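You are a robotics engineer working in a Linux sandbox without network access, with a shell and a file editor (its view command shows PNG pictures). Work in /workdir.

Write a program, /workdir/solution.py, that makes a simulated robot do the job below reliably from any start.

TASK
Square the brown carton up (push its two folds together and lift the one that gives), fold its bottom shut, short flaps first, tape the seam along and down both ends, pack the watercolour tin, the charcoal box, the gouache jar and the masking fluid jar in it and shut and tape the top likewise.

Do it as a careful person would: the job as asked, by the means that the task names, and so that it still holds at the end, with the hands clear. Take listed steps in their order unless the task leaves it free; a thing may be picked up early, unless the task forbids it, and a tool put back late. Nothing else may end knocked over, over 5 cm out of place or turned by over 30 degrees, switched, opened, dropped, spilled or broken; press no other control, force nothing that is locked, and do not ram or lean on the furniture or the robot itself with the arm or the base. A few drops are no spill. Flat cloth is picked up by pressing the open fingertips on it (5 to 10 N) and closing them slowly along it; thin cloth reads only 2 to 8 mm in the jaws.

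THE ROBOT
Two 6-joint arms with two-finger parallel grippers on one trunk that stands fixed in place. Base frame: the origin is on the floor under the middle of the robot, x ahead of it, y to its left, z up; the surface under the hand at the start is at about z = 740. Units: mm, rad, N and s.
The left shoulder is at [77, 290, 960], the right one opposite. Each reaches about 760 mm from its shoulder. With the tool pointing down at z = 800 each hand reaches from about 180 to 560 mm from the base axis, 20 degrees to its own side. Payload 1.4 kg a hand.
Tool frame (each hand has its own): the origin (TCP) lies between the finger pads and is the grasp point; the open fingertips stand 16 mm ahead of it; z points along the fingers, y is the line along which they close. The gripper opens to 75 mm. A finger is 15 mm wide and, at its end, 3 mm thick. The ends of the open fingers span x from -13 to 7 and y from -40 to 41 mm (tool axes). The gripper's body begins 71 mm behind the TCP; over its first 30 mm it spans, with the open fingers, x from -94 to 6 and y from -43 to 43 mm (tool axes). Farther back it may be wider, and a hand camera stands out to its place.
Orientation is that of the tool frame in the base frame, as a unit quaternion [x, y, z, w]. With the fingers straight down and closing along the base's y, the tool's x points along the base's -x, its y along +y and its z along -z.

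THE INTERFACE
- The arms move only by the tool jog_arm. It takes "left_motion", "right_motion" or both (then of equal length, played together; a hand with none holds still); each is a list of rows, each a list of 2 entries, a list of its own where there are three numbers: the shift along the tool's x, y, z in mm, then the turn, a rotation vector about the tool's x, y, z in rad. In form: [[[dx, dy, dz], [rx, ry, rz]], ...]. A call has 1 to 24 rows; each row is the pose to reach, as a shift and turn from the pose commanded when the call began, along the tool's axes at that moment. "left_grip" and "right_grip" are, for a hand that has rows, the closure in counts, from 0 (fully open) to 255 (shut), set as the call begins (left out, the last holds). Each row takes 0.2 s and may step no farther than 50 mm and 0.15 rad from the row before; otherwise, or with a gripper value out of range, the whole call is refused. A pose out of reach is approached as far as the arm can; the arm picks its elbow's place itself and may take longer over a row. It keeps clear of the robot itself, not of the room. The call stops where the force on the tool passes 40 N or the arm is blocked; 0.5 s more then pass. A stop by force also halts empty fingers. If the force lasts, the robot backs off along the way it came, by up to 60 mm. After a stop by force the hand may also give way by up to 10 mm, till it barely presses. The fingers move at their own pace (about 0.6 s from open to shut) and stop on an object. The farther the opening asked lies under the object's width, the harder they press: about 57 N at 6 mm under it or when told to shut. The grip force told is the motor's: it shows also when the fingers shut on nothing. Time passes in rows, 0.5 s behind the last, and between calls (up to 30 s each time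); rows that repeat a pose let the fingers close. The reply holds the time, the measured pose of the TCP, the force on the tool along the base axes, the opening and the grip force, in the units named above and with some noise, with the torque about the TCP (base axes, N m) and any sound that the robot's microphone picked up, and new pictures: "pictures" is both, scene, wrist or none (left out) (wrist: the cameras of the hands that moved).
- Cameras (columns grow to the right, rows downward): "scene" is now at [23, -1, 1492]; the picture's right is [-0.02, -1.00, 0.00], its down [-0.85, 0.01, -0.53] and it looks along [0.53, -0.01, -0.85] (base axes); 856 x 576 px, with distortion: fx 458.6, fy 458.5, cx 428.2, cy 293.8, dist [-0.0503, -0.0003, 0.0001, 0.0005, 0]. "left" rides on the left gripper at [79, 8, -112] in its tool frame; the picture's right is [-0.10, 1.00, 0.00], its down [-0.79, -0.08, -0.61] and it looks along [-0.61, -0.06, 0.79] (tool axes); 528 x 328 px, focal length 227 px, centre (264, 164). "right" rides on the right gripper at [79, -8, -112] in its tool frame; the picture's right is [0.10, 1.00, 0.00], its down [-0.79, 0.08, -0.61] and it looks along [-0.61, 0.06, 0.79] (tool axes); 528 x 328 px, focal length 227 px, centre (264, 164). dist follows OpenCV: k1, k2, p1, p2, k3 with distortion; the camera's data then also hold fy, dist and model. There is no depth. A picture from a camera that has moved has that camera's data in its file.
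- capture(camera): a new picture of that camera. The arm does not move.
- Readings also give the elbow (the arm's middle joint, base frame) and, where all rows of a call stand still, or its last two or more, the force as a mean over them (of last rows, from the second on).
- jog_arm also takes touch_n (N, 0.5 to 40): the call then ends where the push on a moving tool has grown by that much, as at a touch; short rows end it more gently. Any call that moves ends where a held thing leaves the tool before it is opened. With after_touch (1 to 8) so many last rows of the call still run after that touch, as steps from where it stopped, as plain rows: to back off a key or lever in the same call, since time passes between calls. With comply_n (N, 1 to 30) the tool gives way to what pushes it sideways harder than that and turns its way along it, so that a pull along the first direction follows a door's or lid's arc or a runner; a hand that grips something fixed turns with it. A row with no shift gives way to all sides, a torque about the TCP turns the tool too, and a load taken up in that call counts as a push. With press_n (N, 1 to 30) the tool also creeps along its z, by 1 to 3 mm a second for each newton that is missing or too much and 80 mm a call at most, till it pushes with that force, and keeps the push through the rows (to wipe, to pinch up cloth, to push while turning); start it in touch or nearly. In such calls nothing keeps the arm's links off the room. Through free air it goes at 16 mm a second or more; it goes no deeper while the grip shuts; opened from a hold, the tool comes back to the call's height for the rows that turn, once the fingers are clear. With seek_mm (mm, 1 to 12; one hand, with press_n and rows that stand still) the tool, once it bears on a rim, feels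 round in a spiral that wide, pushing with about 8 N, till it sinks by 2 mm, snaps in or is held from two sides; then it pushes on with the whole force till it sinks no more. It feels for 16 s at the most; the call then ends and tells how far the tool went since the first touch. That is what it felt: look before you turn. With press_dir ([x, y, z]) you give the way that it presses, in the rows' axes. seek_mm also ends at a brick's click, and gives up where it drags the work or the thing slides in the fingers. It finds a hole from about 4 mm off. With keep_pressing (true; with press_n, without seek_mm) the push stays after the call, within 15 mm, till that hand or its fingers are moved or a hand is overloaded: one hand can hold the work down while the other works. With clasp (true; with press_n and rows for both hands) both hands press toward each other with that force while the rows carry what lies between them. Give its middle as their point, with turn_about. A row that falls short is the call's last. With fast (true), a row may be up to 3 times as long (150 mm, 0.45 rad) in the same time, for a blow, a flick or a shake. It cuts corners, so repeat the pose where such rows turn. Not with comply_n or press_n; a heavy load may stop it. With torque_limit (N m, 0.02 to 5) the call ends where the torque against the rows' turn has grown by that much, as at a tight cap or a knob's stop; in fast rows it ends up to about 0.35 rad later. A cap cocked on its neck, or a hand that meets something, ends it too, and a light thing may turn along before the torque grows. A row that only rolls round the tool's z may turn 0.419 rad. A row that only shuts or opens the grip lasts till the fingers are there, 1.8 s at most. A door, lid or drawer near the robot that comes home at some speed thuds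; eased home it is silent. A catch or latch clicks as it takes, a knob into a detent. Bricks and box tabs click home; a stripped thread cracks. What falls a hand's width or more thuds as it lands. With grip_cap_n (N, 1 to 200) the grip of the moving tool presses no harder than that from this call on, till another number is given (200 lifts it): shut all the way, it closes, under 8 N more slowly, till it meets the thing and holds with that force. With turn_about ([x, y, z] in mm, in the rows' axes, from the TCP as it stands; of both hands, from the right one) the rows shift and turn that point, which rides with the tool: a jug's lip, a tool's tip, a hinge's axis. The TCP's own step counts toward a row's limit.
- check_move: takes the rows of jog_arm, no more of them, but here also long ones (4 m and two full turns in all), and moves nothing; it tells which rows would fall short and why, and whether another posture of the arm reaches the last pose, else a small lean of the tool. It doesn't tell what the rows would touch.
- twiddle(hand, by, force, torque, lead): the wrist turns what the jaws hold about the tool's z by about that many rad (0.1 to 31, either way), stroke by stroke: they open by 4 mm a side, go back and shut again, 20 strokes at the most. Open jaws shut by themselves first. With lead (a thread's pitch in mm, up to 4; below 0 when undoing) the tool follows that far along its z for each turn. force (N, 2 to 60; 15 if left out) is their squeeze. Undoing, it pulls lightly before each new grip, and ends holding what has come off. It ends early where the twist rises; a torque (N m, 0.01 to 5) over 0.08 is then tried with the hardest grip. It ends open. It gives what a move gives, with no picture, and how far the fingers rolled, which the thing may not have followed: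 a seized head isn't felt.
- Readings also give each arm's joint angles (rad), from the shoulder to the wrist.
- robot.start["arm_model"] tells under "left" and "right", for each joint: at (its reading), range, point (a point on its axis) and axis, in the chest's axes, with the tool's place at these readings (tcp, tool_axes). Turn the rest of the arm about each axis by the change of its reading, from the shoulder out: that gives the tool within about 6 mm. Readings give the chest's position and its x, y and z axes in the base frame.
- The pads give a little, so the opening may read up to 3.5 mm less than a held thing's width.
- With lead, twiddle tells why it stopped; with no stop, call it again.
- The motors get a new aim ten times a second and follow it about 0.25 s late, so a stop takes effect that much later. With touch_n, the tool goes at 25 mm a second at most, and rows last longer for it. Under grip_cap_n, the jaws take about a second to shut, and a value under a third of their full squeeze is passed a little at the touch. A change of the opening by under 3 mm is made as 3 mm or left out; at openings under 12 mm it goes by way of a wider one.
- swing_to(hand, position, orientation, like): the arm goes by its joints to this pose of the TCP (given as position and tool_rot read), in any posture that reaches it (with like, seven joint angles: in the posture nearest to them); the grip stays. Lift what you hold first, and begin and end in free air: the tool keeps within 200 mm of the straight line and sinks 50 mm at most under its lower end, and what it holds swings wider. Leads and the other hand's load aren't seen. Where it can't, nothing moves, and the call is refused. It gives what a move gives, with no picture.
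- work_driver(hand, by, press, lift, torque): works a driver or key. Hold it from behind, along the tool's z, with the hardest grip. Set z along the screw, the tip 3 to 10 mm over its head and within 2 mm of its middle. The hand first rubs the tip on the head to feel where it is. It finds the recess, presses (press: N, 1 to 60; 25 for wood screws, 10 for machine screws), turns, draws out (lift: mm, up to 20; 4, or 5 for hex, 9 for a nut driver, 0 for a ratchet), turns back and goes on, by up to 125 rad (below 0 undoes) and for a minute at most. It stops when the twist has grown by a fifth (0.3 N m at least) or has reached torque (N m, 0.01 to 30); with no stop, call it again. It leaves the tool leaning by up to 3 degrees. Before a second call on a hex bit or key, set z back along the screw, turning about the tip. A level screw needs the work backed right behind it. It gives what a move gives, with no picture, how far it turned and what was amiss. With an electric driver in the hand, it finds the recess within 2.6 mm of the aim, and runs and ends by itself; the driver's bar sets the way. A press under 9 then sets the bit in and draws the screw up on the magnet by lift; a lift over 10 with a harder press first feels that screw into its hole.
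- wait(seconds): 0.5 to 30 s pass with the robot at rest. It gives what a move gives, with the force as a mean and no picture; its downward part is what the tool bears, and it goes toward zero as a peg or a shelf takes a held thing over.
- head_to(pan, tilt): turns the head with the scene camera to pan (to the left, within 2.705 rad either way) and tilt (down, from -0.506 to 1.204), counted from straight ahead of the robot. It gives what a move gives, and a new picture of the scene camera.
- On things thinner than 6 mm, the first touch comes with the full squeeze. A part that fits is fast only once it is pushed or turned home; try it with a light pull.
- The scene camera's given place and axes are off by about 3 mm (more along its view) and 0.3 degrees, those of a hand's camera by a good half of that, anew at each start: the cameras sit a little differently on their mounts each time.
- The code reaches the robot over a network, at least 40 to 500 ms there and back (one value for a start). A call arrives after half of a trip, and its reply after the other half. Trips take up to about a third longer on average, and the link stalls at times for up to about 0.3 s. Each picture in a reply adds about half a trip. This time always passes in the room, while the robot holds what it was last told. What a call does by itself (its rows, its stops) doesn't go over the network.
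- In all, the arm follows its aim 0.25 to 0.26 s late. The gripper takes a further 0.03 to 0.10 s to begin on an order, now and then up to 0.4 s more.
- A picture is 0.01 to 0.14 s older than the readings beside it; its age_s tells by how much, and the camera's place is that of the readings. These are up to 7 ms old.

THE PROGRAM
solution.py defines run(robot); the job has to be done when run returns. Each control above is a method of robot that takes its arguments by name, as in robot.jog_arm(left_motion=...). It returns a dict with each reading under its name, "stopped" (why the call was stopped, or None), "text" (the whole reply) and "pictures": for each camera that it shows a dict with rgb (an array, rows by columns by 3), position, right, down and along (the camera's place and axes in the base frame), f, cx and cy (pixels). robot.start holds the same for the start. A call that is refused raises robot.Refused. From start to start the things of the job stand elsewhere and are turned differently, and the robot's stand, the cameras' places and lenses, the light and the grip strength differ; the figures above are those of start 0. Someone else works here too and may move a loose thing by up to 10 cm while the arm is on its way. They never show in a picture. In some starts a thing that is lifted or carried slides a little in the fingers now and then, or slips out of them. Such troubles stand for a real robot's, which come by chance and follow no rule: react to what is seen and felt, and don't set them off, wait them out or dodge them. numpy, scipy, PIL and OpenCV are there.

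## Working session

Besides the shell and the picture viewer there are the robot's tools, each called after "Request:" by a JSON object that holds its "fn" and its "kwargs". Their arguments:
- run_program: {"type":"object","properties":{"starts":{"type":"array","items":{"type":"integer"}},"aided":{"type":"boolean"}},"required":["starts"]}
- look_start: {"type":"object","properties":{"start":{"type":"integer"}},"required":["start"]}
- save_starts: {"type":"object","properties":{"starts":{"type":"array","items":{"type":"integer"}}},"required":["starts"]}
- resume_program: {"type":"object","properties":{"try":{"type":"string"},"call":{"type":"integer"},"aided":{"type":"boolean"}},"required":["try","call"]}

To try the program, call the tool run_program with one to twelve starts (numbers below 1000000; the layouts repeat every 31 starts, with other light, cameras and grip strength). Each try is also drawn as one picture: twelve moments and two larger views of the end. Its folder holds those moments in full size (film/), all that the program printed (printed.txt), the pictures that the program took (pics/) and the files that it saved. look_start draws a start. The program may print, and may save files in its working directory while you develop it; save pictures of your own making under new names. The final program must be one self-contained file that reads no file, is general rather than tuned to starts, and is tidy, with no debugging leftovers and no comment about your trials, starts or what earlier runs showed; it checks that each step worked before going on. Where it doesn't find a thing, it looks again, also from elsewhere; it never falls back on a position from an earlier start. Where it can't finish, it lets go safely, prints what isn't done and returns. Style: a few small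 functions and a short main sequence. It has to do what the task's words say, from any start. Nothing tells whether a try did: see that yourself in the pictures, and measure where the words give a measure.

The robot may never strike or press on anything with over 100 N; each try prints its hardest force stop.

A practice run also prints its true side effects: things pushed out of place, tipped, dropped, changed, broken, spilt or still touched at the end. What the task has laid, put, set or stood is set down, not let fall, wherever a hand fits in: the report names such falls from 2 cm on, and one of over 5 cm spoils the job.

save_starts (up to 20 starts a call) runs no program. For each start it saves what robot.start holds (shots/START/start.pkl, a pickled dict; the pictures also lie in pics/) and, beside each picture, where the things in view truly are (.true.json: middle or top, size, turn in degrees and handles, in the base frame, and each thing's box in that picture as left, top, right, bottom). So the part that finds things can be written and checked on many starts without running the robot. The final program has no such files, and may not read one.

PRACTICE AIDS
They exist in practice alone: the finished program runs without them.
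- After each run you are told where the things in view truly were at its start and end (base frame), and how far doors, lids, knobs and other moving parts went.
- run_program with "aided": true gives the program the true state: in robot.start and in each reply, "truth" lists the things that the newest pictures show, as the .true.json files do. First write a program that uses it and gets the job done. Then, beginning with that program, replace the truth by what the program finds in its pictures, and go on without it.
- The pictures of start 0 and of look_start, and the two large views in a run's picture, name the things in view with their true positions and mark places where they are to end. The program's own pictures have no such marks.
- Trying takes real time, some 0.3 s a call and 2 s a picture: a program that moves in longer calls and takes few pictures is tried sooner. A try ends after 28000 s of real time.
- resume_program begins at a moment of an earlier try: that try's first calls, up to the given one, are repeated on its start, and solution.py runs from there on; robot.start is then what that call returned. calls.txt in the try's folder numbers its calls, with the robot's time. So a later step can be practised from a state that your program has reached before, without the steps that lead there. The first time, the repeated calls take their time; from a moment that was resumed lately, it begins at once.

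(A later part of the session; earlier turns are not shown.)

```bash
cd /workdir; cat src/d_view.py src/e_things.py
```

```text
# ---------------------------------------------------------------- seeing

def camera_of(picture):
    T = shift(*picture["position"])
    T[:3, :3] = np.column_stack([picture["right"], picture["down"], picture["along"]])
    return T


class View:
    """A picture, with its camera's pose and its colours as seen against the table's."""

    def __init__(self, picture, camera, arms, bare, table_colours):
        self.lens = {key: picture[key] for key in ("f", "fy", "cx", "cy", "dist") if picture.get(key) is not None}
        self.camera = camera
        red, green, blue = np.moveaxis(np.log(cv2.GaussianBlur(np.float32(picture["rgb"]), (0, 0), 0.6) + 6), -1, 0)
        warm, greenish = red - blue, green - (red + blue) / 2
        self.hidden = np.zeros(warm.shape, np.uint8)
        for arm in arms:
            self.hide(*arm.balls(arm.q))
        if len(table_colours) < 6:
            pixels = self.project(bare)
            table_colours.append(self.sample(np.dstack([warm, greenish]), pixels)[self.visible(pixels)])
        table = np.vstack([*table_colours, [0, 0]])
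        tint = np.median(table[table[:, 0] <= np.percentile(table[:, 0], 35)], 0).astype(np.float32)
        warm, greenish, light = warm - tint[0], greenish - tint[1], (red + green + blue) / 3
        light = light - np.median(light)
        self.colours = {"card": np.clip((warm - 0.16) / 0.4, 0, 1) * (greenish > -0.12),
                        "warm": warm,
                        "not blue": np.clip(warm, -0.6, 0.1) / 0.8 + light / 2,
                        "blue": np.clip((-warm - 0.2) / 0.3, 0, 1),
                        "black": np.clip((-light - 0.4) / 0.5, 0, 1) * (np.abs(warm - 0.05) < 0.3),
                        "light": light / 0.9,
                        "paper": light / 0.6 + np.clip(warm, 0, 0.25) / 0.4,
                        "yellow": np.clip((greenish - 0.12) / 0.25, 0, 1),
                        "pink": np.clip((-greenish - 0.04) / 0.12, 0, 1) * (warm < 0.95),
                        "red": np.clip((-greenish - 0.05) / 0.3, 0, 1)}

    def project(self, points, camera=None):
        local = at(inv(self.camera if camera is None else camera), points)
        depth = np.maximum(local[..., 2], 10)
        x, y = np.clip(local[..., 0] / depth, -20, 20), np.clip(local[..., 1] / depth, -20, 20)
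        k1, k2, p1, p2, k3 = self.lens.get("dist", np.zeros(5))
        r = np.minimum(x * x + y * y, 2.5)
        gain = 1 + r * (k1 + r * (k2 + r * k3))
        x, y = x * gain + 2 * p1 * x * y + p2 * (r + 2 * x * x), y * gain + p1 * (r + 2 * y * y) + 2 * p2 * x * y
        f = self.lens["f"]
        return np.stack([self.lens["cx"] + f * x, self.lens["cy"] + self.lens.get("fy", f) * y], -1) - 0.5

    def hide(self, centres, radii):
        around = np.array([(cos(a), sin(a), 0) for a in range(0, 360, 30)])
        for centre, radius in zip(centres, radii):
            sight = centre - self.camera[:3, 3]
            if sight @ self.camera[:3, 2] > radius + 5:
                rim = centre + 1.1 * radius * at(pointing(sight, x=self.camera[:3, 0]), around)
                cv2.fillConvexPoly(self.hidden, cv2.convexHull(np.int32(self.project(rim))), 1)

    @staticmethod
    def sample(image, pixels):
        grid = np.float32(pixels).reshape(len(pixels), -1, 2)
        values = cv2.remap(image, grid, None, cv2.INTER_LINEAR, borderMode=cv2.BORDER_REPLICATE)
        return values.reshape(pixels.shape[:-1] + image.shape[2:])

    def visible(self, pixels):
        inside = ((pixels > 2) & (pixels < np.array(self.hidden.shape[::-1]) - 3)).all(-1)
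        return inside & (self.sample(self.hidden, pixels) == 0)

    def plan_view(self, colour, xs, ys, height):
        """The colour as it lies on a level plane (rows along x), and where that is in sight."""
        points = np.stack(np.broadcast_arrays(xs[:, None], ys[None], height), -1)
        pixels = self.project(points)
        return self.sample(self.colours[colour], pixels), self.visible(pixels)


def outline(view, camera, parts):
    """Places on the silhouette of convex parts: two corners' numbers, a share between them, the outward normal."""
    first, hulls, places = 0, [], []
    for part in parts:
        pixels = np.float32(view.project(part, camera))
        order = cv2.convexHull(pixels, returnPoints=False)[:, 0]
        along = np.roll(pixels[order], -1, 0) - pixels[order]
        lengths = np.linalg.norm(along, axis=1) + 1e-6
        normals = along[:, ::-1] * [1, -1] / lengths[:, None]
        hulls.append((normals, (normals * pixels[order]).sum(1)))
        for i, j, length, normal in zip(order, np.roll(order, -1), lengths, normals):
            count = int(min(length / 5 + (0.6 if len(part) > 8 else 0), 30))
            places += [(first + i, first + j, (k + 0.5) / count, *normal) for k in range(count)]
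        first += len(part)
    places = np.array(places).reshape(-1, 5)
    outside = view.project(points_at(parts, places), camera) + 1.5 * places[:, 3:]
    covered = np.any([(outside @ normals.T < offsets).all(1) for normals, offsets in hulls], 0)
    return places[~covered]


def points_at(parts, places):
    corners, share = np.vstack(parts), places[:, 2:3]
    return corners[places[:, 0].astype(int)] * (1 - share) + corners[places[:, 1].astype(int)] * share


def edges(view, camera, parts, colour, reach):
    """Seek the colour's edge near the silhouette. Gives the places in sight, the edge's pixels and where it shows."""
    places = outline(view, camera, parts)
    pixels = view.project(points_at(parts, places), camera)
    if len(places):
        seen = view.visible(pixels)
        places, pixels = places[seen], pixels[seen]
    if not len(places):
        return places, pixels, np.zeros(0, bool)
    offsets = np.arange(-reach - 2.5, reach + 2.6, 0.5)
    profile = view.sample(view.colours[colour], pixels[:, None] + offsets[:, None] * places[:, None, 3:])
    step = sum(profile[:, 5 - k:-5 - k] - profile[:, 5 + k:profile.shape[1] - 5 + k] for k in (2, 3, 4)) / 3
    offsets = offsets[5:-5]
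    best = (np.minimum(step, 1.5) - 0.3 * np.abs(offsets) / reach).argmax(1)
    weights = np.maximum(step, 0) ** 3 * (np.abs(offsets - offsets[best, None]) <= 2) + 1e-9
    found = pixels + ((weights * offsets).sum(1) / weights.sum(1))[:, None] * places[:, 3:]
    return places, found, (step[np.arange(len(best)), best] > 0.4) & view.visible(found)


def fit(scene, guess, spread, reaches, start=None):
    """Adjust numbers till silhouettes lie on their edges. scene(numbers) lists (view, camera, parts, colour).

    Gives the numbers and, for each entry of the scene, how many places match and how many are in sight."""
    guess, spread = np.array(guess, float), np.array(spread, float)
    numbers, free = np.array(guess if start is None else start), np.flatnonzero(spread)
    for reach in reaches:
        matches = [edges(*entry, reach) for entry in scene(numbers)]

        def misses(values):
            return [((view.project(points_at(parts, places[good]), camera) - found[good]) * places[good, 3:]).sum(1)
                    for (view, camera, parts, _), (places, found, good) in zip(scene(values), matches)]

        miss = np.concatenate(misses(numbers))
        slopes = np.array([np.concatenate(misses(numbers + 0.01 * spread[i] * (np.arange(len(guess)) == i))) - miss
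                           for i in free]).T / 0.01
        change = np.zeros(len(free))
        for scale in np.geomspace(reach, max(0.7, reach / 8), 6):
            weighted = slopes.T * 0.25 / (1 + ((miss + slopes @ change) / scale) ** 2)
            change = np.linalg.solve(weighted @ slopes + np.eye(len(free)),
                                     -weighted @ miss - (numbers - guess)[free] / spread[free])
        numbers[free] += change * spread[free]
    return numbers, [((np.abs(m) < 2).sum(), len(match[0])) for m, match in zip(misses(numbers), matches)]


def table_edges(view):
    """The x of the table's front edge and the y of its left edge."""
    def steps(xs, ys, axis):
        maps = [cv2.blur(view.plan_view(colour, xs, ys, TABLE)[0], (1, 3) if axis else (3, 1))
                for colour in ("light", "warm")]
        light, warm = (np.abs(m[3:] - m[:-3]) for m in np.moveaxis(maps, axis + 1, 1))
        return light + 1.5 * warm

    xs, ys = np.arange(440, 130, -2.0), np.arange(60, 480, 2.0)
    lines = np.minimum(steps(xs, np.arange(-640, 90, 5.0), 0), 0.2).mean(1)
    lines -= np.median(lines[:20])
    first = np.argmax(lines > 0.72 * lines.max())
    front = xs[first + 2 + lines[first:first + 4].argmax()]
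    return front, ys[2 + np.percentile(steps(np.arange(front + 20, front + 560, 5.0), ys, 1), 35, axis=1).argmax()]


def clutter_edge(view, front, start):
    """The y, to the right of a start, at which the wooden things on the table begin."""
    ys = np.arange(start, start - 200, -4.0)
    wood = view.plan_view("card", np.arange(front + 60, front + 380, 4.0), ys, TABLE)[0] > 0.5
    return ys[np.argmax(np.r_[wood.mean(0)[:-1] > 0.12, True])]


def search(view, thing, yaws, low, high, taken=()):
    """Slide and turn the thing's silhouette between two corners on the table, but not into the boxes that are taken.
    Gives the best x, y and yaw."""
    eye, cell = view.camera[:3, 3], thing.blur / 2
    state = thing.state.copy()
    level = np.vstack(thing.parts(state))[:, 2].mean()
    stencils = []
    for state[2] in yaws:
        stencils.append([((eye + (p - eye) * ((level - eye[2]) / (p[:, 2:] - eye[2])))[:, :2] - state[:2]) / cell
                         for p in thing.parts(state)])
    half = int(min(max(np.abs(np.vstack(s)).max() for s in stencils), 200)) + 6
    xs, ys = (np.arange(a - half * cell, b + (half + 1) * cell, cell) for a, b in zip(low, high))
    image, seen = view.plan_view(thing.colour, xs, ys, level)
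    filled = cv2.GaussianBlur(image * seen, (0, 0), 4) / (cv2.GaussianBlur(np.float32(seen), (0, 0), 4) + 1e-3)
    image = np.where(seen, image, filled)
    places = np.stack(np.broadcast_arrays(xs[half:-half, None], ys[None, half:-half], TABLE + 10), -1)
    barred, best = sum(box.distance(places) < 0 for box in taken), []
    for yaw, polygons in zip(yaws, stencils):
        mask = np.zeros((2 * half + 1,) * 2, np.float32)
        for polygon in polygons:
            cv2.fillConvexPoly(mask, cv2.convexHull(np.int32((polygon[:, ::-1] + half) * 16)), 1, shift=4)
        mask -= cv2.GaussianBlur(mask, (0, 0), 2)
        score = cv2.matchTemplate(image, mask / np.abs(mask).sum(), cv2.TM_CCORR) - barred
        i, j = np.unravel_index(score.argmax(), score.shape)
        best.append((score[i, j], xs[i + half], ys[j + half], yaw))
    return max(best)[1:]


# ---------------------------------------------------------------- the things on the table

def ring(x, y, z, radius):
    return np.array([(x + radius * cos(a), y + radius * sin(a), z) for a in range(0, 360, 20)])


def patch(xs, ys, z):
    return np.array([(x, y, z) for x in xs for y in ys], float)


class Thing:
    """Something on the table: its state begins with x, y and yaw; its marks are convex parts of one colour."""

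    def __init__(self, name, colour, marks, blocks, period, blur):
        self.name, self.colour, self.marks, self.blocks = name, colour, marks, blocks
        self.period, self.blur = period, blur
        self.state, self.level = np.array([450.0, -100, 0]), 0

    @property
    def spread(self):
        return 20, 20, 10 * bool(self.period)

    @property
    def frame(self):
        return up(spot(*self.state[:3]), self.level)

    def expect(self, frame):
        self.state = np.r_[frame[:2, 3], yaw_of(frame), self.state[3:]]

    def parts(self, state):
        return [at(up(spot(*state[:3]), self.level), mark) for mark in self.marks]

    def boxes(self):
        return [Box(self.frame, *block) for block in self.blocks]


def block(length, width, height):
    return (-length / 2, length / 2), (-width / 2, width / 2), (0, height)


class Item(Thing):
    """A thing to pack; its length lies along its x. Each of its stances, the proper one first, gives its size, the
    colour and the shape that it is known by, and its period, which an upright jar has none of."""

    def __init__(self, name, *stances):
        super().__init__(name, None, [], [], 0, 4)
        self.stances, self.weight, self.cap = stances, 0.8, 22
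        self.lie(0)

    def lie(self, stance):
        (length, width, height), self.colour, mark, self.period = self.stances[stance]
        self.length, self.width, self.height, self.middle = length, width, height, (0, 0, height / 2)
        self.marks, self.blocks = [mark], [block(length, width, height)]
        self.rim = patch(np.linspace(-length / 2, length / 2, 5), (-width / 2, width / 2), 5)
        self.bulk = [(x * (length - width) / 2, 0, height / 2, 0.6 * width) for x in (-1, 0, 1)]

    def ways_to_hold(self):
        """Where fingers may take it: the way they come from, the place along it, and a twist and a tilt."""
        if self.period:
            places, most = (0,) + (-20, 20, -38, 38) * (self.length > 90), 28 if self.width < 40 else 21
            return [(Rz(azimuth) @ shift(along), abs(along) / 40, twist, tilt) for azimuth in (0, 180)
                    for along in places for twist in (0, -14, 14, -most, most) for tilt in (0, -12, 12)]
        return [(Rz(azimuth), 0, 0, tilt) for azimuth in range(0, 360, 15) for tilt in (0, -12, 12)]


def flat_item(name, size, colour, label, label_colour):
    """A flat box with a label on top. It may also lie on its face or stand on its edge."""
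    length, width, height = size
    odd = [(size, colour, Box(np.eye(4), *block(*size)).corners(), 180) for size in (size, (length, height, width))]
    return Item(name, (size, label_colour, patch(*block(*label, 0)[:2], height), 180), *odd)


def jar(name, width, colour):
    """A jar with a coloured lid. It may also lie on its side."""
    lid = np.vstack([ring(0, 0, z, 21.3) for z in (28.5, 42)])
    return Item(name, ((width, width, 42), colour, lid, 0),
                ((42, width, width), colour, at(shift(-21, 0, width / 2) @ Ry(90), lid), 360))


class Gun(Thing):
    """The tape gun. It lies on its side, with the handle toward its -x."""

    ROLLER = np.array([141.5, -50.5, 29])

    def __init__(self):
        handle = Box(np.eye(4), (-151, -24), (-27, -8.5), (11.5, 42.5))
        blocks = ((-20, 92), (-46, 64), (0, 58)), ((-153, -20), (-29, -6), (0, 46)), ((60, 155), (-64, -15), (0, 58))
        super().__init__("tape gun", "red", [ring(36.3, 9.3, 52.5, 36), handle.corners()], blocks, 360, 8)
        self.width, self.height, self.weight, self.middle, self.cap = 22.5, 39, 3.2, (20, 0, 29), 200
        self.bulk = [(36 + x, 9 + y, 29, 36) for x in (-20, 20) for y in (-20, 20)]
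        self.bulk += [(125, -42, 29, 34), (-60, -17, 27, 20), (-135, -17, 27, 20)]

    def ways_to_hold(self):
        return [(shift(along, -17.5) @ Rz(azimuth), cost, 0, tilt)
                for along, cost in ((-72, 0), (-52, 0.3), (-95, 1.5), (-120, 4))
                for azimuth in (0, 180) for tilt in (0, -12, 12, -22, 22)]


class Carton(Thing):
    """State: x, y, yaw and its shape. That is the angle between its walls; how far the flaps at its near or upper end
    are folded in (the short ones at +y and -y, the long one at +x or on top, the other long one); and the quarter
    turns that it has been tipped: 0 it lies, 1 its bottom is up, 2 it lies taped, 3 it stands on its bottom."""

    LENGTH, WIDTH, FLAP, BOARD = 200, 140, 70, 3.6

    def __init__(self):
        super().__init__("carton", "card", [], [], 180, 10)
        self.state = np.array([450.0, -200, 0, 2, 0, 0, 0, 0, 0])

    def middle(self, state):
        """The height of the walls' middle."""
        return {1: 121, 3: 53}.get(state[8], self.WIDTH / 2 * sin(state[3]) + self.BOARD)

    @property
    def top(self):
        """A frame in the middle of the standing carton's upper end, as high as that is when shut."""
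        return up(self.frame, self.middle(self.state) + 53)

    def panels(self, state):
        """Walls and flaps. Lying, the tube's axis is the carton's x; standing, its z."""
        side = self.WIDTH * np.array([-cos(state[3]), sin(state[3])])
        b = -(side + [self.LENGTH, 0]) / 2
        a, c, d = b + [self.LENGTH, 0], b + side, -b
        walls = (a, d, 47, state[4]), (c, b, 47, state[5]), (d, c, 51, state[6]), (b, a, 51, state[7])
        half, panels = self.BOARD / 2, []
        for start, end, hinge, fold in walls:
            length = np.linalg.norm(end - start)
            wall = shift(0, *start) @ Rx(np.degrees(np.arctan2(*(end - start)[::-1]))) @ shift(z=-half)
            flap = (0, self.FLAP), (2, length - 2), (-half, half)
            panels += [(wall, (-hinge, hinge), (0, length), (-half, half)),
                       (wall @ shift(-hinge) @ Ry(180 + fold), *flap),
                       (wall @ shift(hinge) @ Ry(-90 * (state[8] > 1)), *flap)]
        frame = spot(*state[:3]) @ shift(z=self.middle(state)) @ Ry(state[8] % 2 * 90)
        return [Box(frame @ T, *extent) for T, *extent in panels]

    def parts(self, state):
        return [panel.corners() for panel in self.panels(state)]

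    def boxes(self):
        return self.panels(self.state)


def the_things():
    things = (Carton(), Gun(), flat_item("watercolour tin", (115, 50, 22), "blue", (105, 39.5), "not blue"),
              flat_item("charcoal box", (110, 36, 26), "black", (100, 28.5), "light"),
              jar("gouache jar", 45, "yellow"), jar("masking fluid jar", 41, "pink"))
    return {thing.name: thing for thing in things}


ITEMS = "watercolour tin", "charcoal box", "gouache jar", "masking fluid jar"
FLAT_ITEMS = ITEMS[:2]
```

```bash
cd /workdir; cat src/f_find.py src/y_main.py src/z_dev.py
```

```text
# ---------------------------------------------------------------- finding things

def match(views, thing, guess, spread, least=0.4):
    """Fit a thing to the views; gives its state and the share that matches of its outline in sight, which counts
    as no less than a given part of the whole."""
    state, counts = fit(lambda x: [(view, view.camera, thing.parts(x), thing.colour) for view in views],
                        guess, np.pad(spread, (0, len(guess) - len(spread))), (12, 8, 5, 3, 3))
    matched, seen = np.sum(counts, 0)
    whole = len(outline(views[0], views[0].camera, thing.parts(state)))
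    return state, matched / max(seen, least * whole, 8)


def sight(rig, name, views, spread=None, reach=130, enough=0.62):
    """Update a thing from the views: where it should be, or else within reach of there. Tells how well it matches."""
    thing = rig.things[name]
    spread = thing.spread if spread is None else spread
    state, share = match(views, thing, thing.state, spread) if name in rig.known else (None, 0)
    low = np.maximum(thing.state[:2] - reach, (rig.front, -420 if name in ITEMS else -760))
    high = np.minimum(thing.state[:2] + reach, (rig.front + 470, rig.left_edge - 10))
    yaws = thing.state[2] + (np.arange(-thing.period / 2, thing.period / 2, 4) if thing.period else np.zeros(1))
    taken = rig.gun.boxes() if name in ITEMS and "tape gun" in rig.known else []
    needed, least = share + 0.1 * (share >= enough), 0.85 if name == "tape gun" and name in rig.known else 0.4
    for view in views:
        if share < 0.8 and reach:
            guess = np.r_[search(view, thing, yaws, low, high, taken), thing.state[3:]]
            found = match(views, thing, guess, spread, least)
            if found[1] >= max(needed, share):
                state, share = found
    twins = [rig.things[other] for other in FLAT_ITEMS if name in FLAT_ITEMS and other != name
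             and (other in rig.known or rig.things[other].level)]
    if share < enough or any(np.hypot(*(state[:2] - twin.state[:2])) < 25 for twin in twins):
        return 0
    thing.state = state
    rig.known.add(name)
    return share


def judge(rig, *shapes):
    """Find the carton, and tell which of the shapes fits it best; the first is the likeliest."""
    rig.stand_aside()
    carton, view, place, results = rig.carton, rig.look(), rig.carton.state[:3], []
    for shape in shapes:
        carton.state = np.r_[place, shape]
        share = sight(rig, "carton", [view], (20, 20, 10, 6 * (shape[0] > 10)), reach=250)
        results.append((share * (1 if results else 1.04), carton.state))
        spy(rig, "judge", (share, *carton.state))
    best = int(np.argmax([share for share, _ in results]))
    share, carton.state = results[best]
    if not share:
        find(rig, "carton")
    return best


def find(rig, name, spread=None):
    """Look for a thing: from the head, then with the arms out of the way, then from the hands."""
    if not sight(rig, name, [rig.look()], spread):
        rig.stand_aside()
        if not sight(rig, name, [rig.look()], spread, reach=600):
            middle = np.r_[rig.things[name].state[:2], TABLE]
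            for arm in rig.arms:
                for posture in outlooks(rig, arm, middle, 2):
                    rig.travel({arm: posture})
                    if sight(rig, name, [rig.look(arm)], spread, reach=300):
                        return rig.things[name]
                rig.travel({arm: ASIDE})
            rig.known -= {name} & set(ITEMS)
            raise Trouble(f"the {name} can't be found")
    return rig.things[name]


def approach(rig, name, choose, grips=None, spread=None):
    """Go to the poses that choose() gives first, and look from there; starts anew if the thing has moved."""
    thing = rig.things[name]
    for _ in range(4):
        choice = choose()
        before = thing.frame
        widths = grips if isinstance(grips, dict) else {arm: grips for arm in choice[0] if grips is not None}
        rig.travel(choice[0], widths, hold=2)
        views = [rig.look(arm) for arm, goal in choice[0].items() if goal is not ASIDE] + [rig.look()]
        seen = sight(rig, name, views, spread, reach=0)
        if not seen:
            find(rig, name, spread)
        if near(before, thing.frame, 12, 0.15):
            if not seen:
                rig.travel(choice[0])
            return choice
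        spy(rig, "moved", (name, apart(before, thing.frame)))
    raise Trouble(f"the {name} doesn't stay where it is seen")


def outlooks(rig, arm, middle, count):
    """Postures, as unlike as can be, in which the hand's camera looks at a point from its own side."""
    random, found = np.random.default_rng(1), []
    for distance in np.linspace(270, 720, 2500):
        way = heading(random.uniform(-110, 30) * arm.side, random.uniform(35, 88))
        eye = shift(*(middle - way * distance)) @ pointing(way, x=np.cross(UP, way))
        T = eye @ Rz(random.uniform(-100, 100)) @ Rx(-8) @ inv(arm.camera)
        if arm.slack(T) > 0.2 and 850 < T[2, 3] < 1080:
            found.append(arm.solve(T))
    found = np.array(found)
    centres, radii = arm.balls(found)
    own_side = (arm.side * (centres[..., 1] - np.clip(middle[1], -120, 0)) - radii).min(-1) > 15
    found = found[own_side & (arm.clearance(found, rig.boxes()) > 45)][:90]
    chosen = list(found[:1])
    while 0 < len(chosen) < count:
        chosen.append(found[np.linalg.norm(found[:, None] - chosen, axis=2).min(1).argmax()])
    order = [arm.q]
    while chosen:
        order.append(chosen.pop(int(np.linalg.norm(chosen - order[-1], axis=1).argmin())))
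    return order[1:]


def face_carton(view, carton):
    """Turn the flat carton's frame so that its +y points to the fold next to the slits in its upper side."""
    def brightness(y):
        strips = [[(x, y + dy, 11) for x in (-105, -90, -75, -60, 60, 75, 90, 105)] for dy in range(-8, 9)]
        return view.sample(view.colours["light"], view.project(at(carton.frame, strips))).mean(1).min()

    carton.state[2] = wrap(carton.state[2] + 180 * (brightness(-33) < brightness(33)))


def survey(rig):
    """Find the table, the leaflet that stands on it, and the things of the job."""
    rig.stand_aside()
    rig.call("head_to", pan=-0.08, tilt=1.0)
    view = rig.look()
    rig.front, rig.left_edge = table_edges(view)
    page = np.vstack([patch([0], (-210, 210), 0), patch([150], (-210, 210), 265)])
    leaflet = Thing("leaflet", "paper", [page], [], 360, 10)
    leaflet.state[:2] = rig.front + 400, -200
    sheet = spot(*search(view, leaflet, np.arange(-24, 25, 2), (rig.front + 300, -450), (rig.front + 520, 0)))
    rig.fixed.append(Box(sheet @ Ry(29.5), (-4, 200), (-215, 215), (-10, 310)))
    rig.back = at(sheet, patch([0], (-210, 210), 0))[:, 0].min()
    rig.gun.state[1] = -500
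    for name in rig.things:
        if not sight(rig, name, [view], reach=450):
            find(rig, name)
    face_carton(view, rig.carton)
    clutter = clutter_edge(view, rig.front, rig.gun.state[1] - 135)
    rig.fixed.append(Box(np.eye(4), (rig.front + 85, 1200), (-1500, clutter + 15), (0, 930)))
    rig.work = spot(max(410, rig.front + 70), np.clip(rig.gun.state[1] + 420, -125, -40))
    return view


def calibrate(rig, head_view):
    """Fit the arms' joint offsets and the cameras' mounts to views of the things from many postures."""
    middle, shots = np.r_[rig.carton.state[:2], TABLE], []
    for postures in zip(*(outlooks(rig, arm, middle, 6) for arm in rig.arms)):
        rig.travel(dict(zip(rig.arms, postures)), hold=4)
        shots += [(rig.look(arm), arm, arm.q) for arm in rig.arms]
    things = list(rig.things.values())

    def nudge(x):
        return shift(*x[:3]) @ turn(x[3:])

    def own(x, arm):
        return np.split(x[6:21] if arm is rig.left else x[21:36], (6, 9))

    def scene(x, count):
        cameras = [(head_view, head_view.camera @ nudge(x[:6]))]
        for view, arm, q in shots:
            offset, base, mount = own(x, arm)
            cameras.append((view, shift(*base) @ links(arm.side, q + offset)[-1] @ arm.camera @ nudge(mount)))
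        places = x[36:].reshape(-1, 3)[:count]
        parts = [thing.parts(np.r_[place, thing.state[3:]]) for place, thing in zip(places, things)]
        return [(view, camera, p, thing.colour) for view, camera in cameras for p, thing in zip(parts, things)]

    arm_spread = [0.012, 0.012, 0.015, 0.04, 0.03, 0.05, 10, 4, 3] + [1.5] * 3 + [0.003] * 3
    guess = np.concatenate([np.zeros(36)] + [thing.state[:3] for thing in things])
    spread = np.concatenate([[3, 3, 4] + [0.005] * 3, arm_spread, arm_spread] + [thing.spread for thing in things])
    x, _ = fit(lambda x: scene(x, 1), guess, spread * (np.arange(len(guess)) < 39), (40, 28, 18, 10, 6))
    x, counts = fit(lambda x: scene(x, len(things)), guess, spread, (8, 5, 3, 3), x)
    matched, seen = np.sum(counts[::len(things)], 0)
    if matched < 0.8 * seen:
        raise Trouble("the views of the hands and the head don't agree")
    rig.head = rig.head @ nudge(x[:6])
    for arm in rig.arms:
        arm.offset, base, mount = own(x, arm)
        arm.base, arm.camera = shift(*base), arm.camera @ nudge(mount)
        arm.goal = arm.frames(arm.want)[-1]
    rig.fixed[1].span[0, 1] = 165 + max(0, *(arm.base[0, 3] for arm in rig.arms))
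    for place, thing in zip(x[36:].reshape(-1, 3), things):
        thing.state[:3] = place




# ---------------------------------------------------------------- the job

def draw_back(rig, arm):
    """Pull the fingers out along their length, and lift the hand, as far as there is room."""
    backs = [arm.goal @ shift(z=-back) for back in (50, 25, 0)]
    ways = [[T, up(T, share * max(30, 950 - T[2, 3]))] for share in (1, 0.6, 0.3, 0) for T in backs]
    for way in ways:
        postures = np.array([arm.q, *map(arm.solve, way)])
        gaps = arm.clearance(postures, rig.fixed, rig.other(arm))
        if min(map(arm.slack, way)) > 0 and gaps.min() >= min(5, gaps[0] - 1):
            with contextlib.suppress(Trouble):
                return rig.move({arm: way}, step=15)
            arm.rest()


def let_go(rig):
    """Stop pushing, draw the hands clear, put back what they hold, and take them out of the way."""
    for arm in rig.arms:
        arm.rest()
        if arm.held and not holds(arm):
            if arm.held.name not in rig.known:
                arm.held.state[:2] = (arm.pose @ inv(arm.grasp))[:2, 3]
            arm.held = None
    pinching = {arm: min(arm.width + 10, 75) for arm in rig.arms if arm.squeeze > 15 and arm.width > 1 and not arm.held}
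    rig.move({arm: arm.goal for arm in rig.arms}, hold=3, grips=pinching)
    for arm in sorted(rig.arms, key=lambda arm: -arm.goal[2, 3]):
        draw_back(rig, arm)
        rig.confirm(arm)
    for arm in rig.arms:
        if arm.held:
            rig.travel({rig.other(arm): ASIDE})
            put(rig, arm, arm.held.frame)
    rig.stand_aside()


def attempt(rig, step, *arguments):
    """Do a step; after a trouble, let go, look at everything anew and try again."""
    for tries_left in (3, 2, 1, 0):
        try:
            if tries_left < 3:
                let_go(rig)
            if rig.work is not None:
                refresh(rig)
            return step(rig, *arguments)
        except Trouble as trouble:
            print(f"Trouble: {trouble}.")
            if not tries_left:
                raise


def get_ready(rig):
    calibrate(rig, survey(rig))


def closing(end):
    return [(f"folding the short {end} flaps", fold_short_flaps), (f"folding the long {end} flaps", fold_long_flaps),
            (f"taping the {end}", tape_seam)]


STEPS = [("finding the things", get_ready),
         ("squaring the carton up", square_up),
         ("standing it bottom up", tip_over, 1),
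         *closing("bottom"),
         ("turning it back", swivel, 0),
         ("laying it on its side", tip_over, 2),
         ("standing it on its bottom", tip_over, 3),
         ("opening its top", open_short_flaps),
         ("bringing it to the right hand", lead_by_flap, packing_place),
         *((f"packing the {name}", pack, name) for name in ITEMS),
         ("bringing it back to the middle", lead_by_flap, work_place),
         *closing("top"),
         ("putting the tape gun back", return_gun)]


def run(robot):
    rig = Rig(robot)
    for number, (_, step, *arguments) in enumerate(STEPS):
        try:
            attempt(rig, step, *arguments)
        except Trouble:
            print("Not done:", "; ".join(name for name, *_ in STEPS[number:]))
            with contextlib.suppress(Trouble):
                let_go(rig)
            return
    print("The carton is packed and taped.")

# ======================================================================= DEV LAYER (not in the final program)
import pickle, os, base64, time, traceback
np.set_printoptions(precision=1, suppress=True, linewidth=220)
TRUTH = {}
DEV = dict(n=0, log=[], snaps={}, pics=0, arms=[], text=[])
_print = print


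def print(*a, end='\n'):
    DEV['text'].append(' '.join(map(str, a)))
    if globals().get('DRY'): _print(*a)



class Spy:
    def __init__(s, robot):
        s.robot, s.start = robot, robot.start
        s.Refused = getattr(robot, 'Refused', RuntimeError)
        s.note(robot.start)

    def note(s, r):
        DEV['last'] = r
        for t in r.get('truth', []):
            TRUTH[t['name'].replace('brown carton ', '')] = t

    def __getattr__(s, name):
        def call(**kw):
            r = getattr(s.robot, name)(**kw)
            DEV['n'] += 1
            s.note(r)
            small = {k: v for k, v in kw.items() if 'motion' not in k}
            DEV['log'].append((DEV['n'], name, small, {k: v for k, v in r.items() if k not in ('pictures', 'text')}))
            if name == 'jog_arm' and 'rig' in DEV:
                DEV['arms'].append((DEV['n'], [(a.name, a.want, a.sense, a.bias, a.push, bool(a.held), a.goal, a.offset, a.base) for a in DEV['rig'].arms if a.name + '_motion' in kw]))
            return r
        return call


def snap(rig, tag):
    robot, rig.robot = rig.robot, None
    DEV['snaps'][tag] = (DEV['n'], None if globals().get('DRY') else Pick((rig, TRUTH)))
    rig.robot = robot
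    print('SNAP', tag, DEV['n'], 't=%.0f' % next((l[3]['clock'] for l in DEV['log'][::-1] if 'clock' in l[3]), 0))


def show(rig, tag=''):
    o = f"{tag} #{DEV['n']}"
    I = lambda v: ','.join('%d' % round(x) for x in v)
    r = next((l[3] for l in DEV['log'][::-1] if 'clock' in l[3]), None)
    for a in rig.arms:
        T, G = a.pose, a.goal
        o += f" | {a.name[0]} p {I(T[:3,3])} off {I(T[:3,3]-G[:3,3])} deg {I(np.degrees(turn_of(T@inv(G))))} F {I(r[a.name+'_contact_force']) if r else ''} w {a.width:.0f}"
    print(o)


def dev_run(robot, main):
    spy = Spy(robot)
    if STATE:
        DEV['n'], blob = STATE[0], base64.b64decode(STATE[1])
        rig, old = Unpick(blob)
        TRUTH.update({**old, **TRUTH})
        rig.robot = spy
    else:
        rig = Rig(spy)
    DEV['rig'] = rig
    try:
        main(rig)
    except Exception as e:
        print('ERR', repr(e), [f'{f.name}:{f.lineno}' for f in traceback.extract_tb(e.__traceback__)[1:]])
    finally:
        rig.look()
        pickle.dump({k: v for k, v in DEV.items() if k not in ('last', 'rig')}, open('dev.pkl', 'wb'))
        open('log.txt', 'w').write('\n'.join(DEV['text']) + '\n')
        _print(DEV['text'][-1][:200], 'cpu %.0f' % time.process_time())
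        robot.head_to(pan=2.5, tilt=-0.5)


class _P(pickle.Pickler):
    def persistent_id(s, o):
        return o.__name__ if isinstance(o, type) and globals().get(o.__name__) is o and o.__module__ == Rig.__module__ else None


class _U(pickle.Unpickler):
    def persistent_load(s, name):
        return globals()[name]


def Pick(o):
    import io
    f = io.BytesIO(); _P(f).dump(o); return f.getvalue()


def Unpick(b):
    import io
    return _U(io.BytesIO(b)).load()




def true_states():
    T, o = TRUTH, {}
    if 'inside' in T:
        t = T['inside']; m = np.array([*t['top'][:2], 0.]) + 45 * heading(t['yaw'] + 90, 0) + 70 * heading(t['yaw'], 0)
        o['carton'] = [m[0], m[1], wrap(t['yaw'] + 90)]
    for k, n, d in (('tape gun', 'red tape gun', 0),) + tuple((n, n, 90) for n in ITEMS):
        if n in T: o[k] = [*T[n]['centre'][:2], T[n]['yaw'] + d]
    return o


def errors(rig, tag='', names=None):
    t = true_states()
    print(tag, 'ERRS', ' '.join('%s %s' % (k[:4], ','.join('%.0f' % v for v in [*(rig.things[k].state[:2] - t[k][:2]), wrap(rig.things[k].state[2] - t[k][2], rig.things[k].period or 1e-3)])) for k in t if not names or k in names))


def flaps(tag=''):
    T = TRUTH
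    print(tag, '#%d' % DEV['n'], ' '.join(''.join(w[0] if w != 'bottom' else '_' for w in k.split()) + ':%d' % t['now'] for k, t in sorted(T.items()) if 'now' in t and abs(t['now']) > 3 and k not in ('back wall', 'right wall')), T.get('inside', {}).get('top'), T.get('inside', {}).get('yaw'), 'tilt', T.get('brown carton', {}).get('tilt'))


def spy(rig, tag, value):
    if globals().get('DRY'): return
    if tag == 'judge': return print('   judge %.2f' % value[0], ','.join('%d' % round(v) for v in value[1:]))
    if tag in ('last look', 'put look'): return print('  ', tag, '#%d' % DEV['n'], value[0], '%.2f %.0f %.2f' % value[1:])
    if tag in ('stance', 'packed'): return print('  ', tag, value)
    if tag == 'longs': return flaps(f'  longs {value} F ' + ' '.join('%.1f/%.0f' % (np.linalg.norm(a.push), apart(a.pose, a.goal)[0]) for a in rig.arms))
    if tag == 'moved': return print('  MOVED', value)
    if tag == 'tape': return print('  tape', ' '.join('%.2f' % v for v in value))
    if tag == 'roll':
        heard = DEV['last'].get('heard')
        return print('  roll #%d' % DEV['n'], ','.join('%d' % round(v) for v in value[:3]), '->', ','.join('%d' % round(v) for v in value[3:]), heard or '')
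    if tag in SPY:
        rig.look(rig.right) if tag in ('gun', 'mouth', 'slot') else rig.look()
    if tag in SPY + ('square', 'true'): flaps(f'  {tag} {value}')
    show(rig, f'  {tag} {value}')
    if tag == 'parted': print('  heard', rig.heard)


SPY = 'gun', 'slot', 'shorts', 'parted'


def carton_error(rig):
    c, t = rig.carton, TRUTH.get('inside')
    print('  carton', c.state)
    flaps('  true')


def job(rig, last=99, retry=True):
    first = int(STATE[2]) if STATE else 0
    for i, (_, step, *arguments) in enumerate(STEPS):
        if first <= i <= last:
            snap(rig, str(i))
            print('STEP', i, step.__name__, *[a for a in arguments if not callable(a)])
            attempt(rig, step, *arguments) if retry else step(rig, *arguments)
            carton_error(rig)
    snap(rig, str(last + 1))
    print('DONE')
```

```bash
cd /workdir; cat src/g_items.py
```

```text
# ---------------------------------------------------------------- picking and placing

PITCHES = -15, 0, 12, 24, 34, 42, 48, 52, 56, 60
HANDOVER = Box(spot(400, 0), (-99, 100), (-90, 70), (0, 99))


def hand_corners(arm, T, width):
    """The corners of the fingertips, and those of the rest of the hand."""
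    tips = Box(T, (-13, 7), (-width / 2 - 3, width / 2 + 3), (15, 16))
    rest = [Box(T, (-62, 7), (-width / 2 - 25, width / 2 + 25), (-71, -58)), Box(T, (-94, 6), (-43, 43), (-88, -71)),
            Box(T, (77, 103), (8 * arm.side - 13, 8 * arm.side + 13), (-133, -107))]
    return tips.corners(), np.vstack([box.corners() for box in rest])


def lowest(arm, T, width):
    """How far the fingertips, and how far the rest of the hand, reach below the TCP."""
    return [T[2, 3] - corners[:, 2].min() for corners in hand_corners(arm, T, width)]


def grasps(arm, thing):
    """Ways to take a thing, the plainest first: their cost, and the tool's pose in the thing's frame as it shuts
    and once it has shut."""
    found = []
    for (place, cost, twist, tilt), pitch in itertools.product(thing.ways_to_hold(), PITCHES):
        hand = Ry(-pitch) @ pointing(-UP, x=-X)
        turned = place @ Rz(twist) @ hand @ Rx(tilt)
        tips, rest = lowest(arm, turned, 75)
        height = max(tips + 4, rest + 5, thing.height - 14)
        held = up(place @ hand, height)
        body = hand_corners(arm, held, thing.width)[1]
        gap = min(Box(np.eye(4), *part).distance(body).min() for part in thing.blocks)
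        if gap > 4 and height - lowest(arm, turned, -thing.width)[0] < thing.height - 12:
            found.append((cost + abs(pitch) / 40 + abs(twist) / 12 + abs(tilt) / 10, up(turned, height), held))
    return sorted(found, key=lambda way: way[0])


def hover(T, height=60):
    return up(T @ shift(z=-0.4 * height), 0.7 * height)


def room(rig, arm, T, name, width=75):
    """How far the open hand keeps from all but the named thing, at a pose and above it; negative if out of reach."""
    poses = T, hover(T)
    if min(map(arm.slack, poses)) < 0.07 or any(near(P, B, 30, 0.3) for B in arm.barred for P in poses):
        return -99
    width, arm.width = arm.width, width
    gap = arm.clearance(np.array([arm.solve(P) for P in poses]), rig.boxes(but=[name])[1:]).min()
    arm.width = width
    return gap


def free_places(rig, name, keep_off=()):
    """Places for an item that are clear of all else and of the given boxes, with their cost: the near and roomy ones
    first, and those along the table's left edge where room has to be kept."""
    item = rig.things[name]
    places = np.mgrid[rig.front + 30:660:16, rig.left_edge - 30:-150:-12, -180:180:22.5].reshape(3, -1).T
    places = places[np.abs(places[:, 2]) < (135 if item.period else 91)]
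    rims = np.array([at(spot(x, y, item.state[2] + yaw), item.rim) for x, y, yaw in places])
    gaps = [box.distance(rims).min(1) - 3 * (box in keep_off) for box in [*rig.boxes(but=[name])[1:], *keep_off]]
    margin = np.minimum(rims[..., 0] - rig.front, rig.left_edge - rims[..., 1]).min(1)
    cost = np.hypot(*(places[:, :2] - item.state[:2]).T) / 200 + np.abs(places[:, 2]) / 150
    cost += np.maximum(places[:, 0] - 520, 0) / 100 - np.interp(np.min(gaps, 0), (11, 22, 45), (0, 1.2, 2))
    cost += bool(keep_off) * (rig.left_edge - rims[..., 1].min(1)) / 80
    return [(cost[i], spot(*places[i, :2], item.state[2] + places[i, 2]))
            for i in np.argsort(cost) if margin[i] > 7 and min(gap[i] for gap in gaps) > 11]


def best_move(rig, name, places):
    """The hand, the grasp and the one of the places that make the plainest and roomiest move; None if there is none."""
    item, best = rig.things[name], (np.inf, None)
    for arm in rig.arms:
        ways = [(cost - min(gap, 12) / 8, shut, held) for cost, shut, held in grasps(arm, item)
                if (gap := room(rig, arm, item.frame @ shut, name)) > -1]
        for cost, shut, held in sorted(ways, key=lambda way: way[0])[:60]:
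            for price, place in places[:600]:
                if cost + price - 1.5 > best[0] - 0.1:
                    break
                gap = room(rig, arm, place @ held, name)
                if gap > -1 and cost + price - min(gap, 12) / 8 < best[0]:
                    best = cost + price - min(gap, 12) / 8, (arm, shut, held, place)
    return best[1]


def holds(arm):
    return abs(arm.width - arm.held.width + 1) < 6


def check_hold(arm):
    if not holds(arm):
        raise Trouble(f"the {arm.held.name} isn't in the fingers")


def pick(rig, arm, name, shut, held):
    """From above a thing: take a last look, go down, shut the fingers on it and lift it."""
    thing = rig.things[name]
    before = thing.frame
    rig.move({arm: hover(before @ shut, 32)}, settle=1)
    sight(rig, name, [rig.look(arm), rig.look()])
    spy(rig, "last look", (name, 0, *apart(before, thing.frame)))
    if not near(before, thing.frame, 14, 0.2):
        raise Trouble(f"the {name} has been moved")
    T = thing.frame @ shut
    rig.homes.setdefault(name, thing.frame)
    rig.move({arm: [hover(T, 28), T]}, step=10)
    if not near(arm.pose, T, 18, 0.12):
        arm.barred.append(T)
        raise Trouble(f"the fingers don't get round the {name}")
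    rig.grip({arm: 0}, thing.cap)
    arm.held, arm.grasp = thing, held
    rig.known.discard(name)
    check_hold(arm)
    rig.move({arm: hover(T, 35)}, step=15)


def put(rig, arm, place):
    """Carry the held thing to a place on the table, set it down, and look how it lies."""
    thing, T = arm.held, place @ arm.grasp
    rig.travel({arm: hover(T, 35)}, settle=1)
    check_hold(arm)
    rig.move({arm: T}, step=10)
    if arm.pose[2, 3] > T[2, 3] + 16:
        arm.barred.append(T)
        raise Trouble(f"the {thing.name} doesn't come down on the table")
    arm.held = None
    thing.expect(place)
    rig.known.add(thing.name)
    rig.move({arm: up(T, -1.5)})
    rig.grip({arm: 75})
    rig.move({arm: hover(T)}, hold=2)
    share = sight(rig, thing.name, [rig.look(arm), rig.look()])
    spy(rig, "put look", (thing.name, share, *apart(place, thing.frame)))
    if not share and not sight(rig, thing.name, [rig.look()], enough=0.75):
        rig.stand_aside()
        if not sight(rig, thing.name, [rig.look()], enough=0.75):
            rig.known.discard(thing.name)
            raise Trouble(f"the {thing.name} doesn't lie as it was put")


def handy_places(rig, name):
    """Free places at which the left hand takes an item with ease."""
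    def cost(place):
        way = place[:2, 3] - (60, 300)
        askew = wrap(yaw_of(place) - np.degrees(np.arctan2(*way[::-1])), 180) if rig.things[name].period else 0
        return abs(askew) / 30 + abs(np.hypot(*way) - 440) / 60

    return sorted(((price + cost(place), place) for price, place in free_places(rig, name)), key=lambda entry: entry[0])


def move_thing(rig, name, places, *remedies):
    """Put a thing in one of the places that places() lists; while no hand can, try the remedies in turn."""
    def choose():
        move = best_move(rig, name, places())
        for remedy in remedies:
            if not move:
                remedy(rig, name)
                move = best_move(rig, name, places())
        if not move:
            raise Trouble(f"no hand can move the {name}")
        return {move[0]: hover(thing.frame @ move[1]), rig.other(move[0]): ASIDE}, *move

    thing = rig.things[name]
    _, arm, shut, held, place = approach(rig, name, choose, 75)
    pick(rig, arm, name, shut, held)
    put(rig, arm, place)


def items_in(rig, zone, margin):
    """The items that lie in a zone, from left to right."""
    items = [rig.things[name] for name in ITEMS if name in rig.known]
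    return [item.name for item in sorted(items, key=lambda item: -item.state[1])
            if min(box.distance(at(item.frame, item.rim)).min() for box in zone) < margin]


def bring_near(rig, name):
    """Carry an item to where it is easy to take; if need be, clear the way to it and turn it first."""
    def stuck():
        return not best_move(rig, name, handy_places(rig, name))

    x, y, _ = rig.things[name].state
    lane = Box(spot(x, y, np.degrees(np.arctan2(y - 300, x - 60))), (-200, 30), (-85, 85), (0, 99))
    for other in items_in(rig, [lane], 0):
        if other != name and stuck() and best_move(rig, other, free_places(rig, other, [lane, HANDOVER])):
            move_thing(rig, other, lambda: free_places(rig, other, [lane, HANDOVER]))
    for _ in range(2):
        if stuck():
            shove(rig, name, (-44, 44), 11)
            rig.stand_aside()
            find(rig, name)
    move_thing(rig, name, lambda: handy_places(rig, name))


def make_room(rig, name, zone):
    """Move whichever other item takes up the place that this one needs outside a zone."""
    item = rig.things[name]
    for other in sorted(rig.known & set(ITEMS) - {name}):
        rig.known.discard(other)
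        move = best_move(rig, name, free_places(rig, name, zone))
        rig.known.add(other)
        for margin in (50, 20) if move else ():
            needed = zone + [Box(F, *block(item.length + 10, item.width + margin, 99)) for F in (item.frame, move[3])]
            if best_move(rig, other, free_places(rig, other, needed)):
                return move_thing(rig, other, lambda: free_places(rig, other, needed))


def put_aside(rig, name, zone):
    move_thing(rig, name, lambda: free_places(rig, name, zone), bring_near, lambda *_: make_room(rig, name, zone))


def clear(rig, zone, margin):
    for _ in range(8):
        names = items_in(rig, zone, margin)
        if not names:
            return
        attempt(rig, put_aside, names[0], zone)
    raise Trouble("the items can't be cleared out of the way")


def touching(rig, arm, name, point, frames, rolls=(0,), width=75):
    """The tool's pose, in a thing's frame, for the fingertips to stay at a point of it all along its way;
    None if there is none."""
    halfway = frames[len(frames) // 2]
    x, y, _ = at(halfway, point)
    outward = np.degrees(np.arctan2(y - 300 * arm.side, x - 60)) - yaw_of(halfway)
    for pitch, swerve, roll in itertools.product((15, 25, 35, 43, 50, 56, 62), (0, -20, 20, -40, 40), rolls):
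        T = shift(*point) @ Rz(outward + swerve) @ Ry(-pitch) @ lean(0, 0) @ Rz(roll) @ shift(3 if roll else -7, 0, -16)
        if T[2, 3] > lowest(arm, T, width)[1] + 4 and all(room(rig, arm, F @ T, name, width) > 0 for F in frames):
            return T
    return None


def drag(rig, name, poses, frames, force):
    """From above: set the fingertips down with this force, and slide a thing with them through the frames."""
    start = rig.things[name].frame
    rig.move({arm: up(start @ T, 3) for arm, T in poses.items()}, step=15, settle=1)
    rig.move({arm: start @ T for arm, T in poses.items()}, dict.fromkeys(poses, -force * UP), hold=2)
    rig.move({arm: [F @ T for F in frames] for arm, T in poses.items()}, step=14, angle=0.06, settle=1)
    rig.relax({arm: hover(frames[-1] @ T) for arm, T in poses.items()})


def shove(rig, name, places, height):
    """Push on the side of a flat item, at one of the places along it: at an end to turn it, high up to lay it flat."""
    item = rig.things[name]
    hand = rig.left if item.state[1] > -60 else rig.right

    def choose():
        shoulder = at(inv(item.frame), (60, 300 * hand.side, 0))
        side = np.sign(shoulder[1])
        for along, length in itertools.product(sorted(places, key=lambda along: along * shoulder[0]), (72, 56)):
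            frames = [item.frame @ shift(-along * way / 130, -side * way) for way in np.linspace(0, length, 7)]
            T = touching(rig, hand, name, (along, side * (item.width / 2 + 14), height), frames, (90, -90), 0)
            if T is not None:
                return {hand: hover(item.frame @ T), rig.other(hand): ASIDE}, {hand: T}, frames[:-1]
        raise Trouble(f"no hand gets at the {name}")

    if name not in FLAT_ITEMS:
        raise Trouble(f"no hand reaches the {name}")
    drag(rig, name, *approach(rig, name, choose, 0)[1:], 0)


def shows_in_carton(rig, name, level):
    """Look into the open carton with the right hand. If the item shows in it, it counts as packed, at this level."""
    item, carton = rig.things[name], rig.carton
    rig.travel({rig.right: carton.frame @ shift(0, -35, 205) @ Rz(90) @ pointing(-UP, x=-X), rig.left: ASIDE}, hold=2)
    item.level = level
    rig.known.add(name)
    share = sight(rig, name, [rig.look(rig.right)], reach=110, enough=0.45)
    rig.known.discard(name)
    spy(rig, "packed", (share, at(inv(carton.frame), item.frame[:3, 3])))
    if not share or Box(carton.frame, *block(120, 180, 100)).distance(item.frame[:3, 3]) > 0:
        item.level = 0
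    return item.level > 0


def seek(rig, name, odd):
    """Look for an item from the head and from a hand. Tells whether it lies in the odd stance, not the proper one."""
    def found(reach):
        for stance in 0, odd:
            item.lie(stance)
            rig.known.discard(name)
            share = sight(rig, name, views, reach=reach, enough=0.35 if stance else 0.62)
            spy(rig, "stance", (name, stance, share, item.state))
            if share:
                return stance
        item.lie(0)
        return None

    rig.stand_aside()
    item, views = rig.things[name], [rig.look()]
    found(300)
    hand = rig.left if item.state[1] > -120 else rig.right
    for posture in outlooks(rig, hand, np.r_[item.state[:2], TABLE], 2):
        rig.travel({hand: posture}, hold=3)
        views.append(rig.look(hand))
    stance = found(150)
    if stance is None:
        raise Trouble(f"the {name} is lost")
    return stance == odd


def recover(rig, name):
    """Find an item that has slipped from the fingers, and lay it flat if it stands on its edge."""
    item = rig.things[name]
    if rig.carton.state[8] == 3 and apart(item.frame, rig.carton.frame)[0] < 220 and shows_in_carton(rig, name, 8):
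        return
    if seek(rig, name, -1) and name in FLAT_ITEMS:
        shove(rig, name, (0, -25, 25), item.height - 7)
        seek(rig, name, 1)


def refresh(rig):
    """Look whether anything on the table has moved, and for whatever has slipped from the fingers."""
    view = rig.look()
    loose = [name for name in ("tape gun", *ITEMS) if not rig.things[name].level]
    for name in loose:
        if name in rig.known or name not in ITEMS:
            sight(rig, name, [view])
    for name in loose:
        if name not in rig.known and name in ITEMS:
            recover(rig, name)
```

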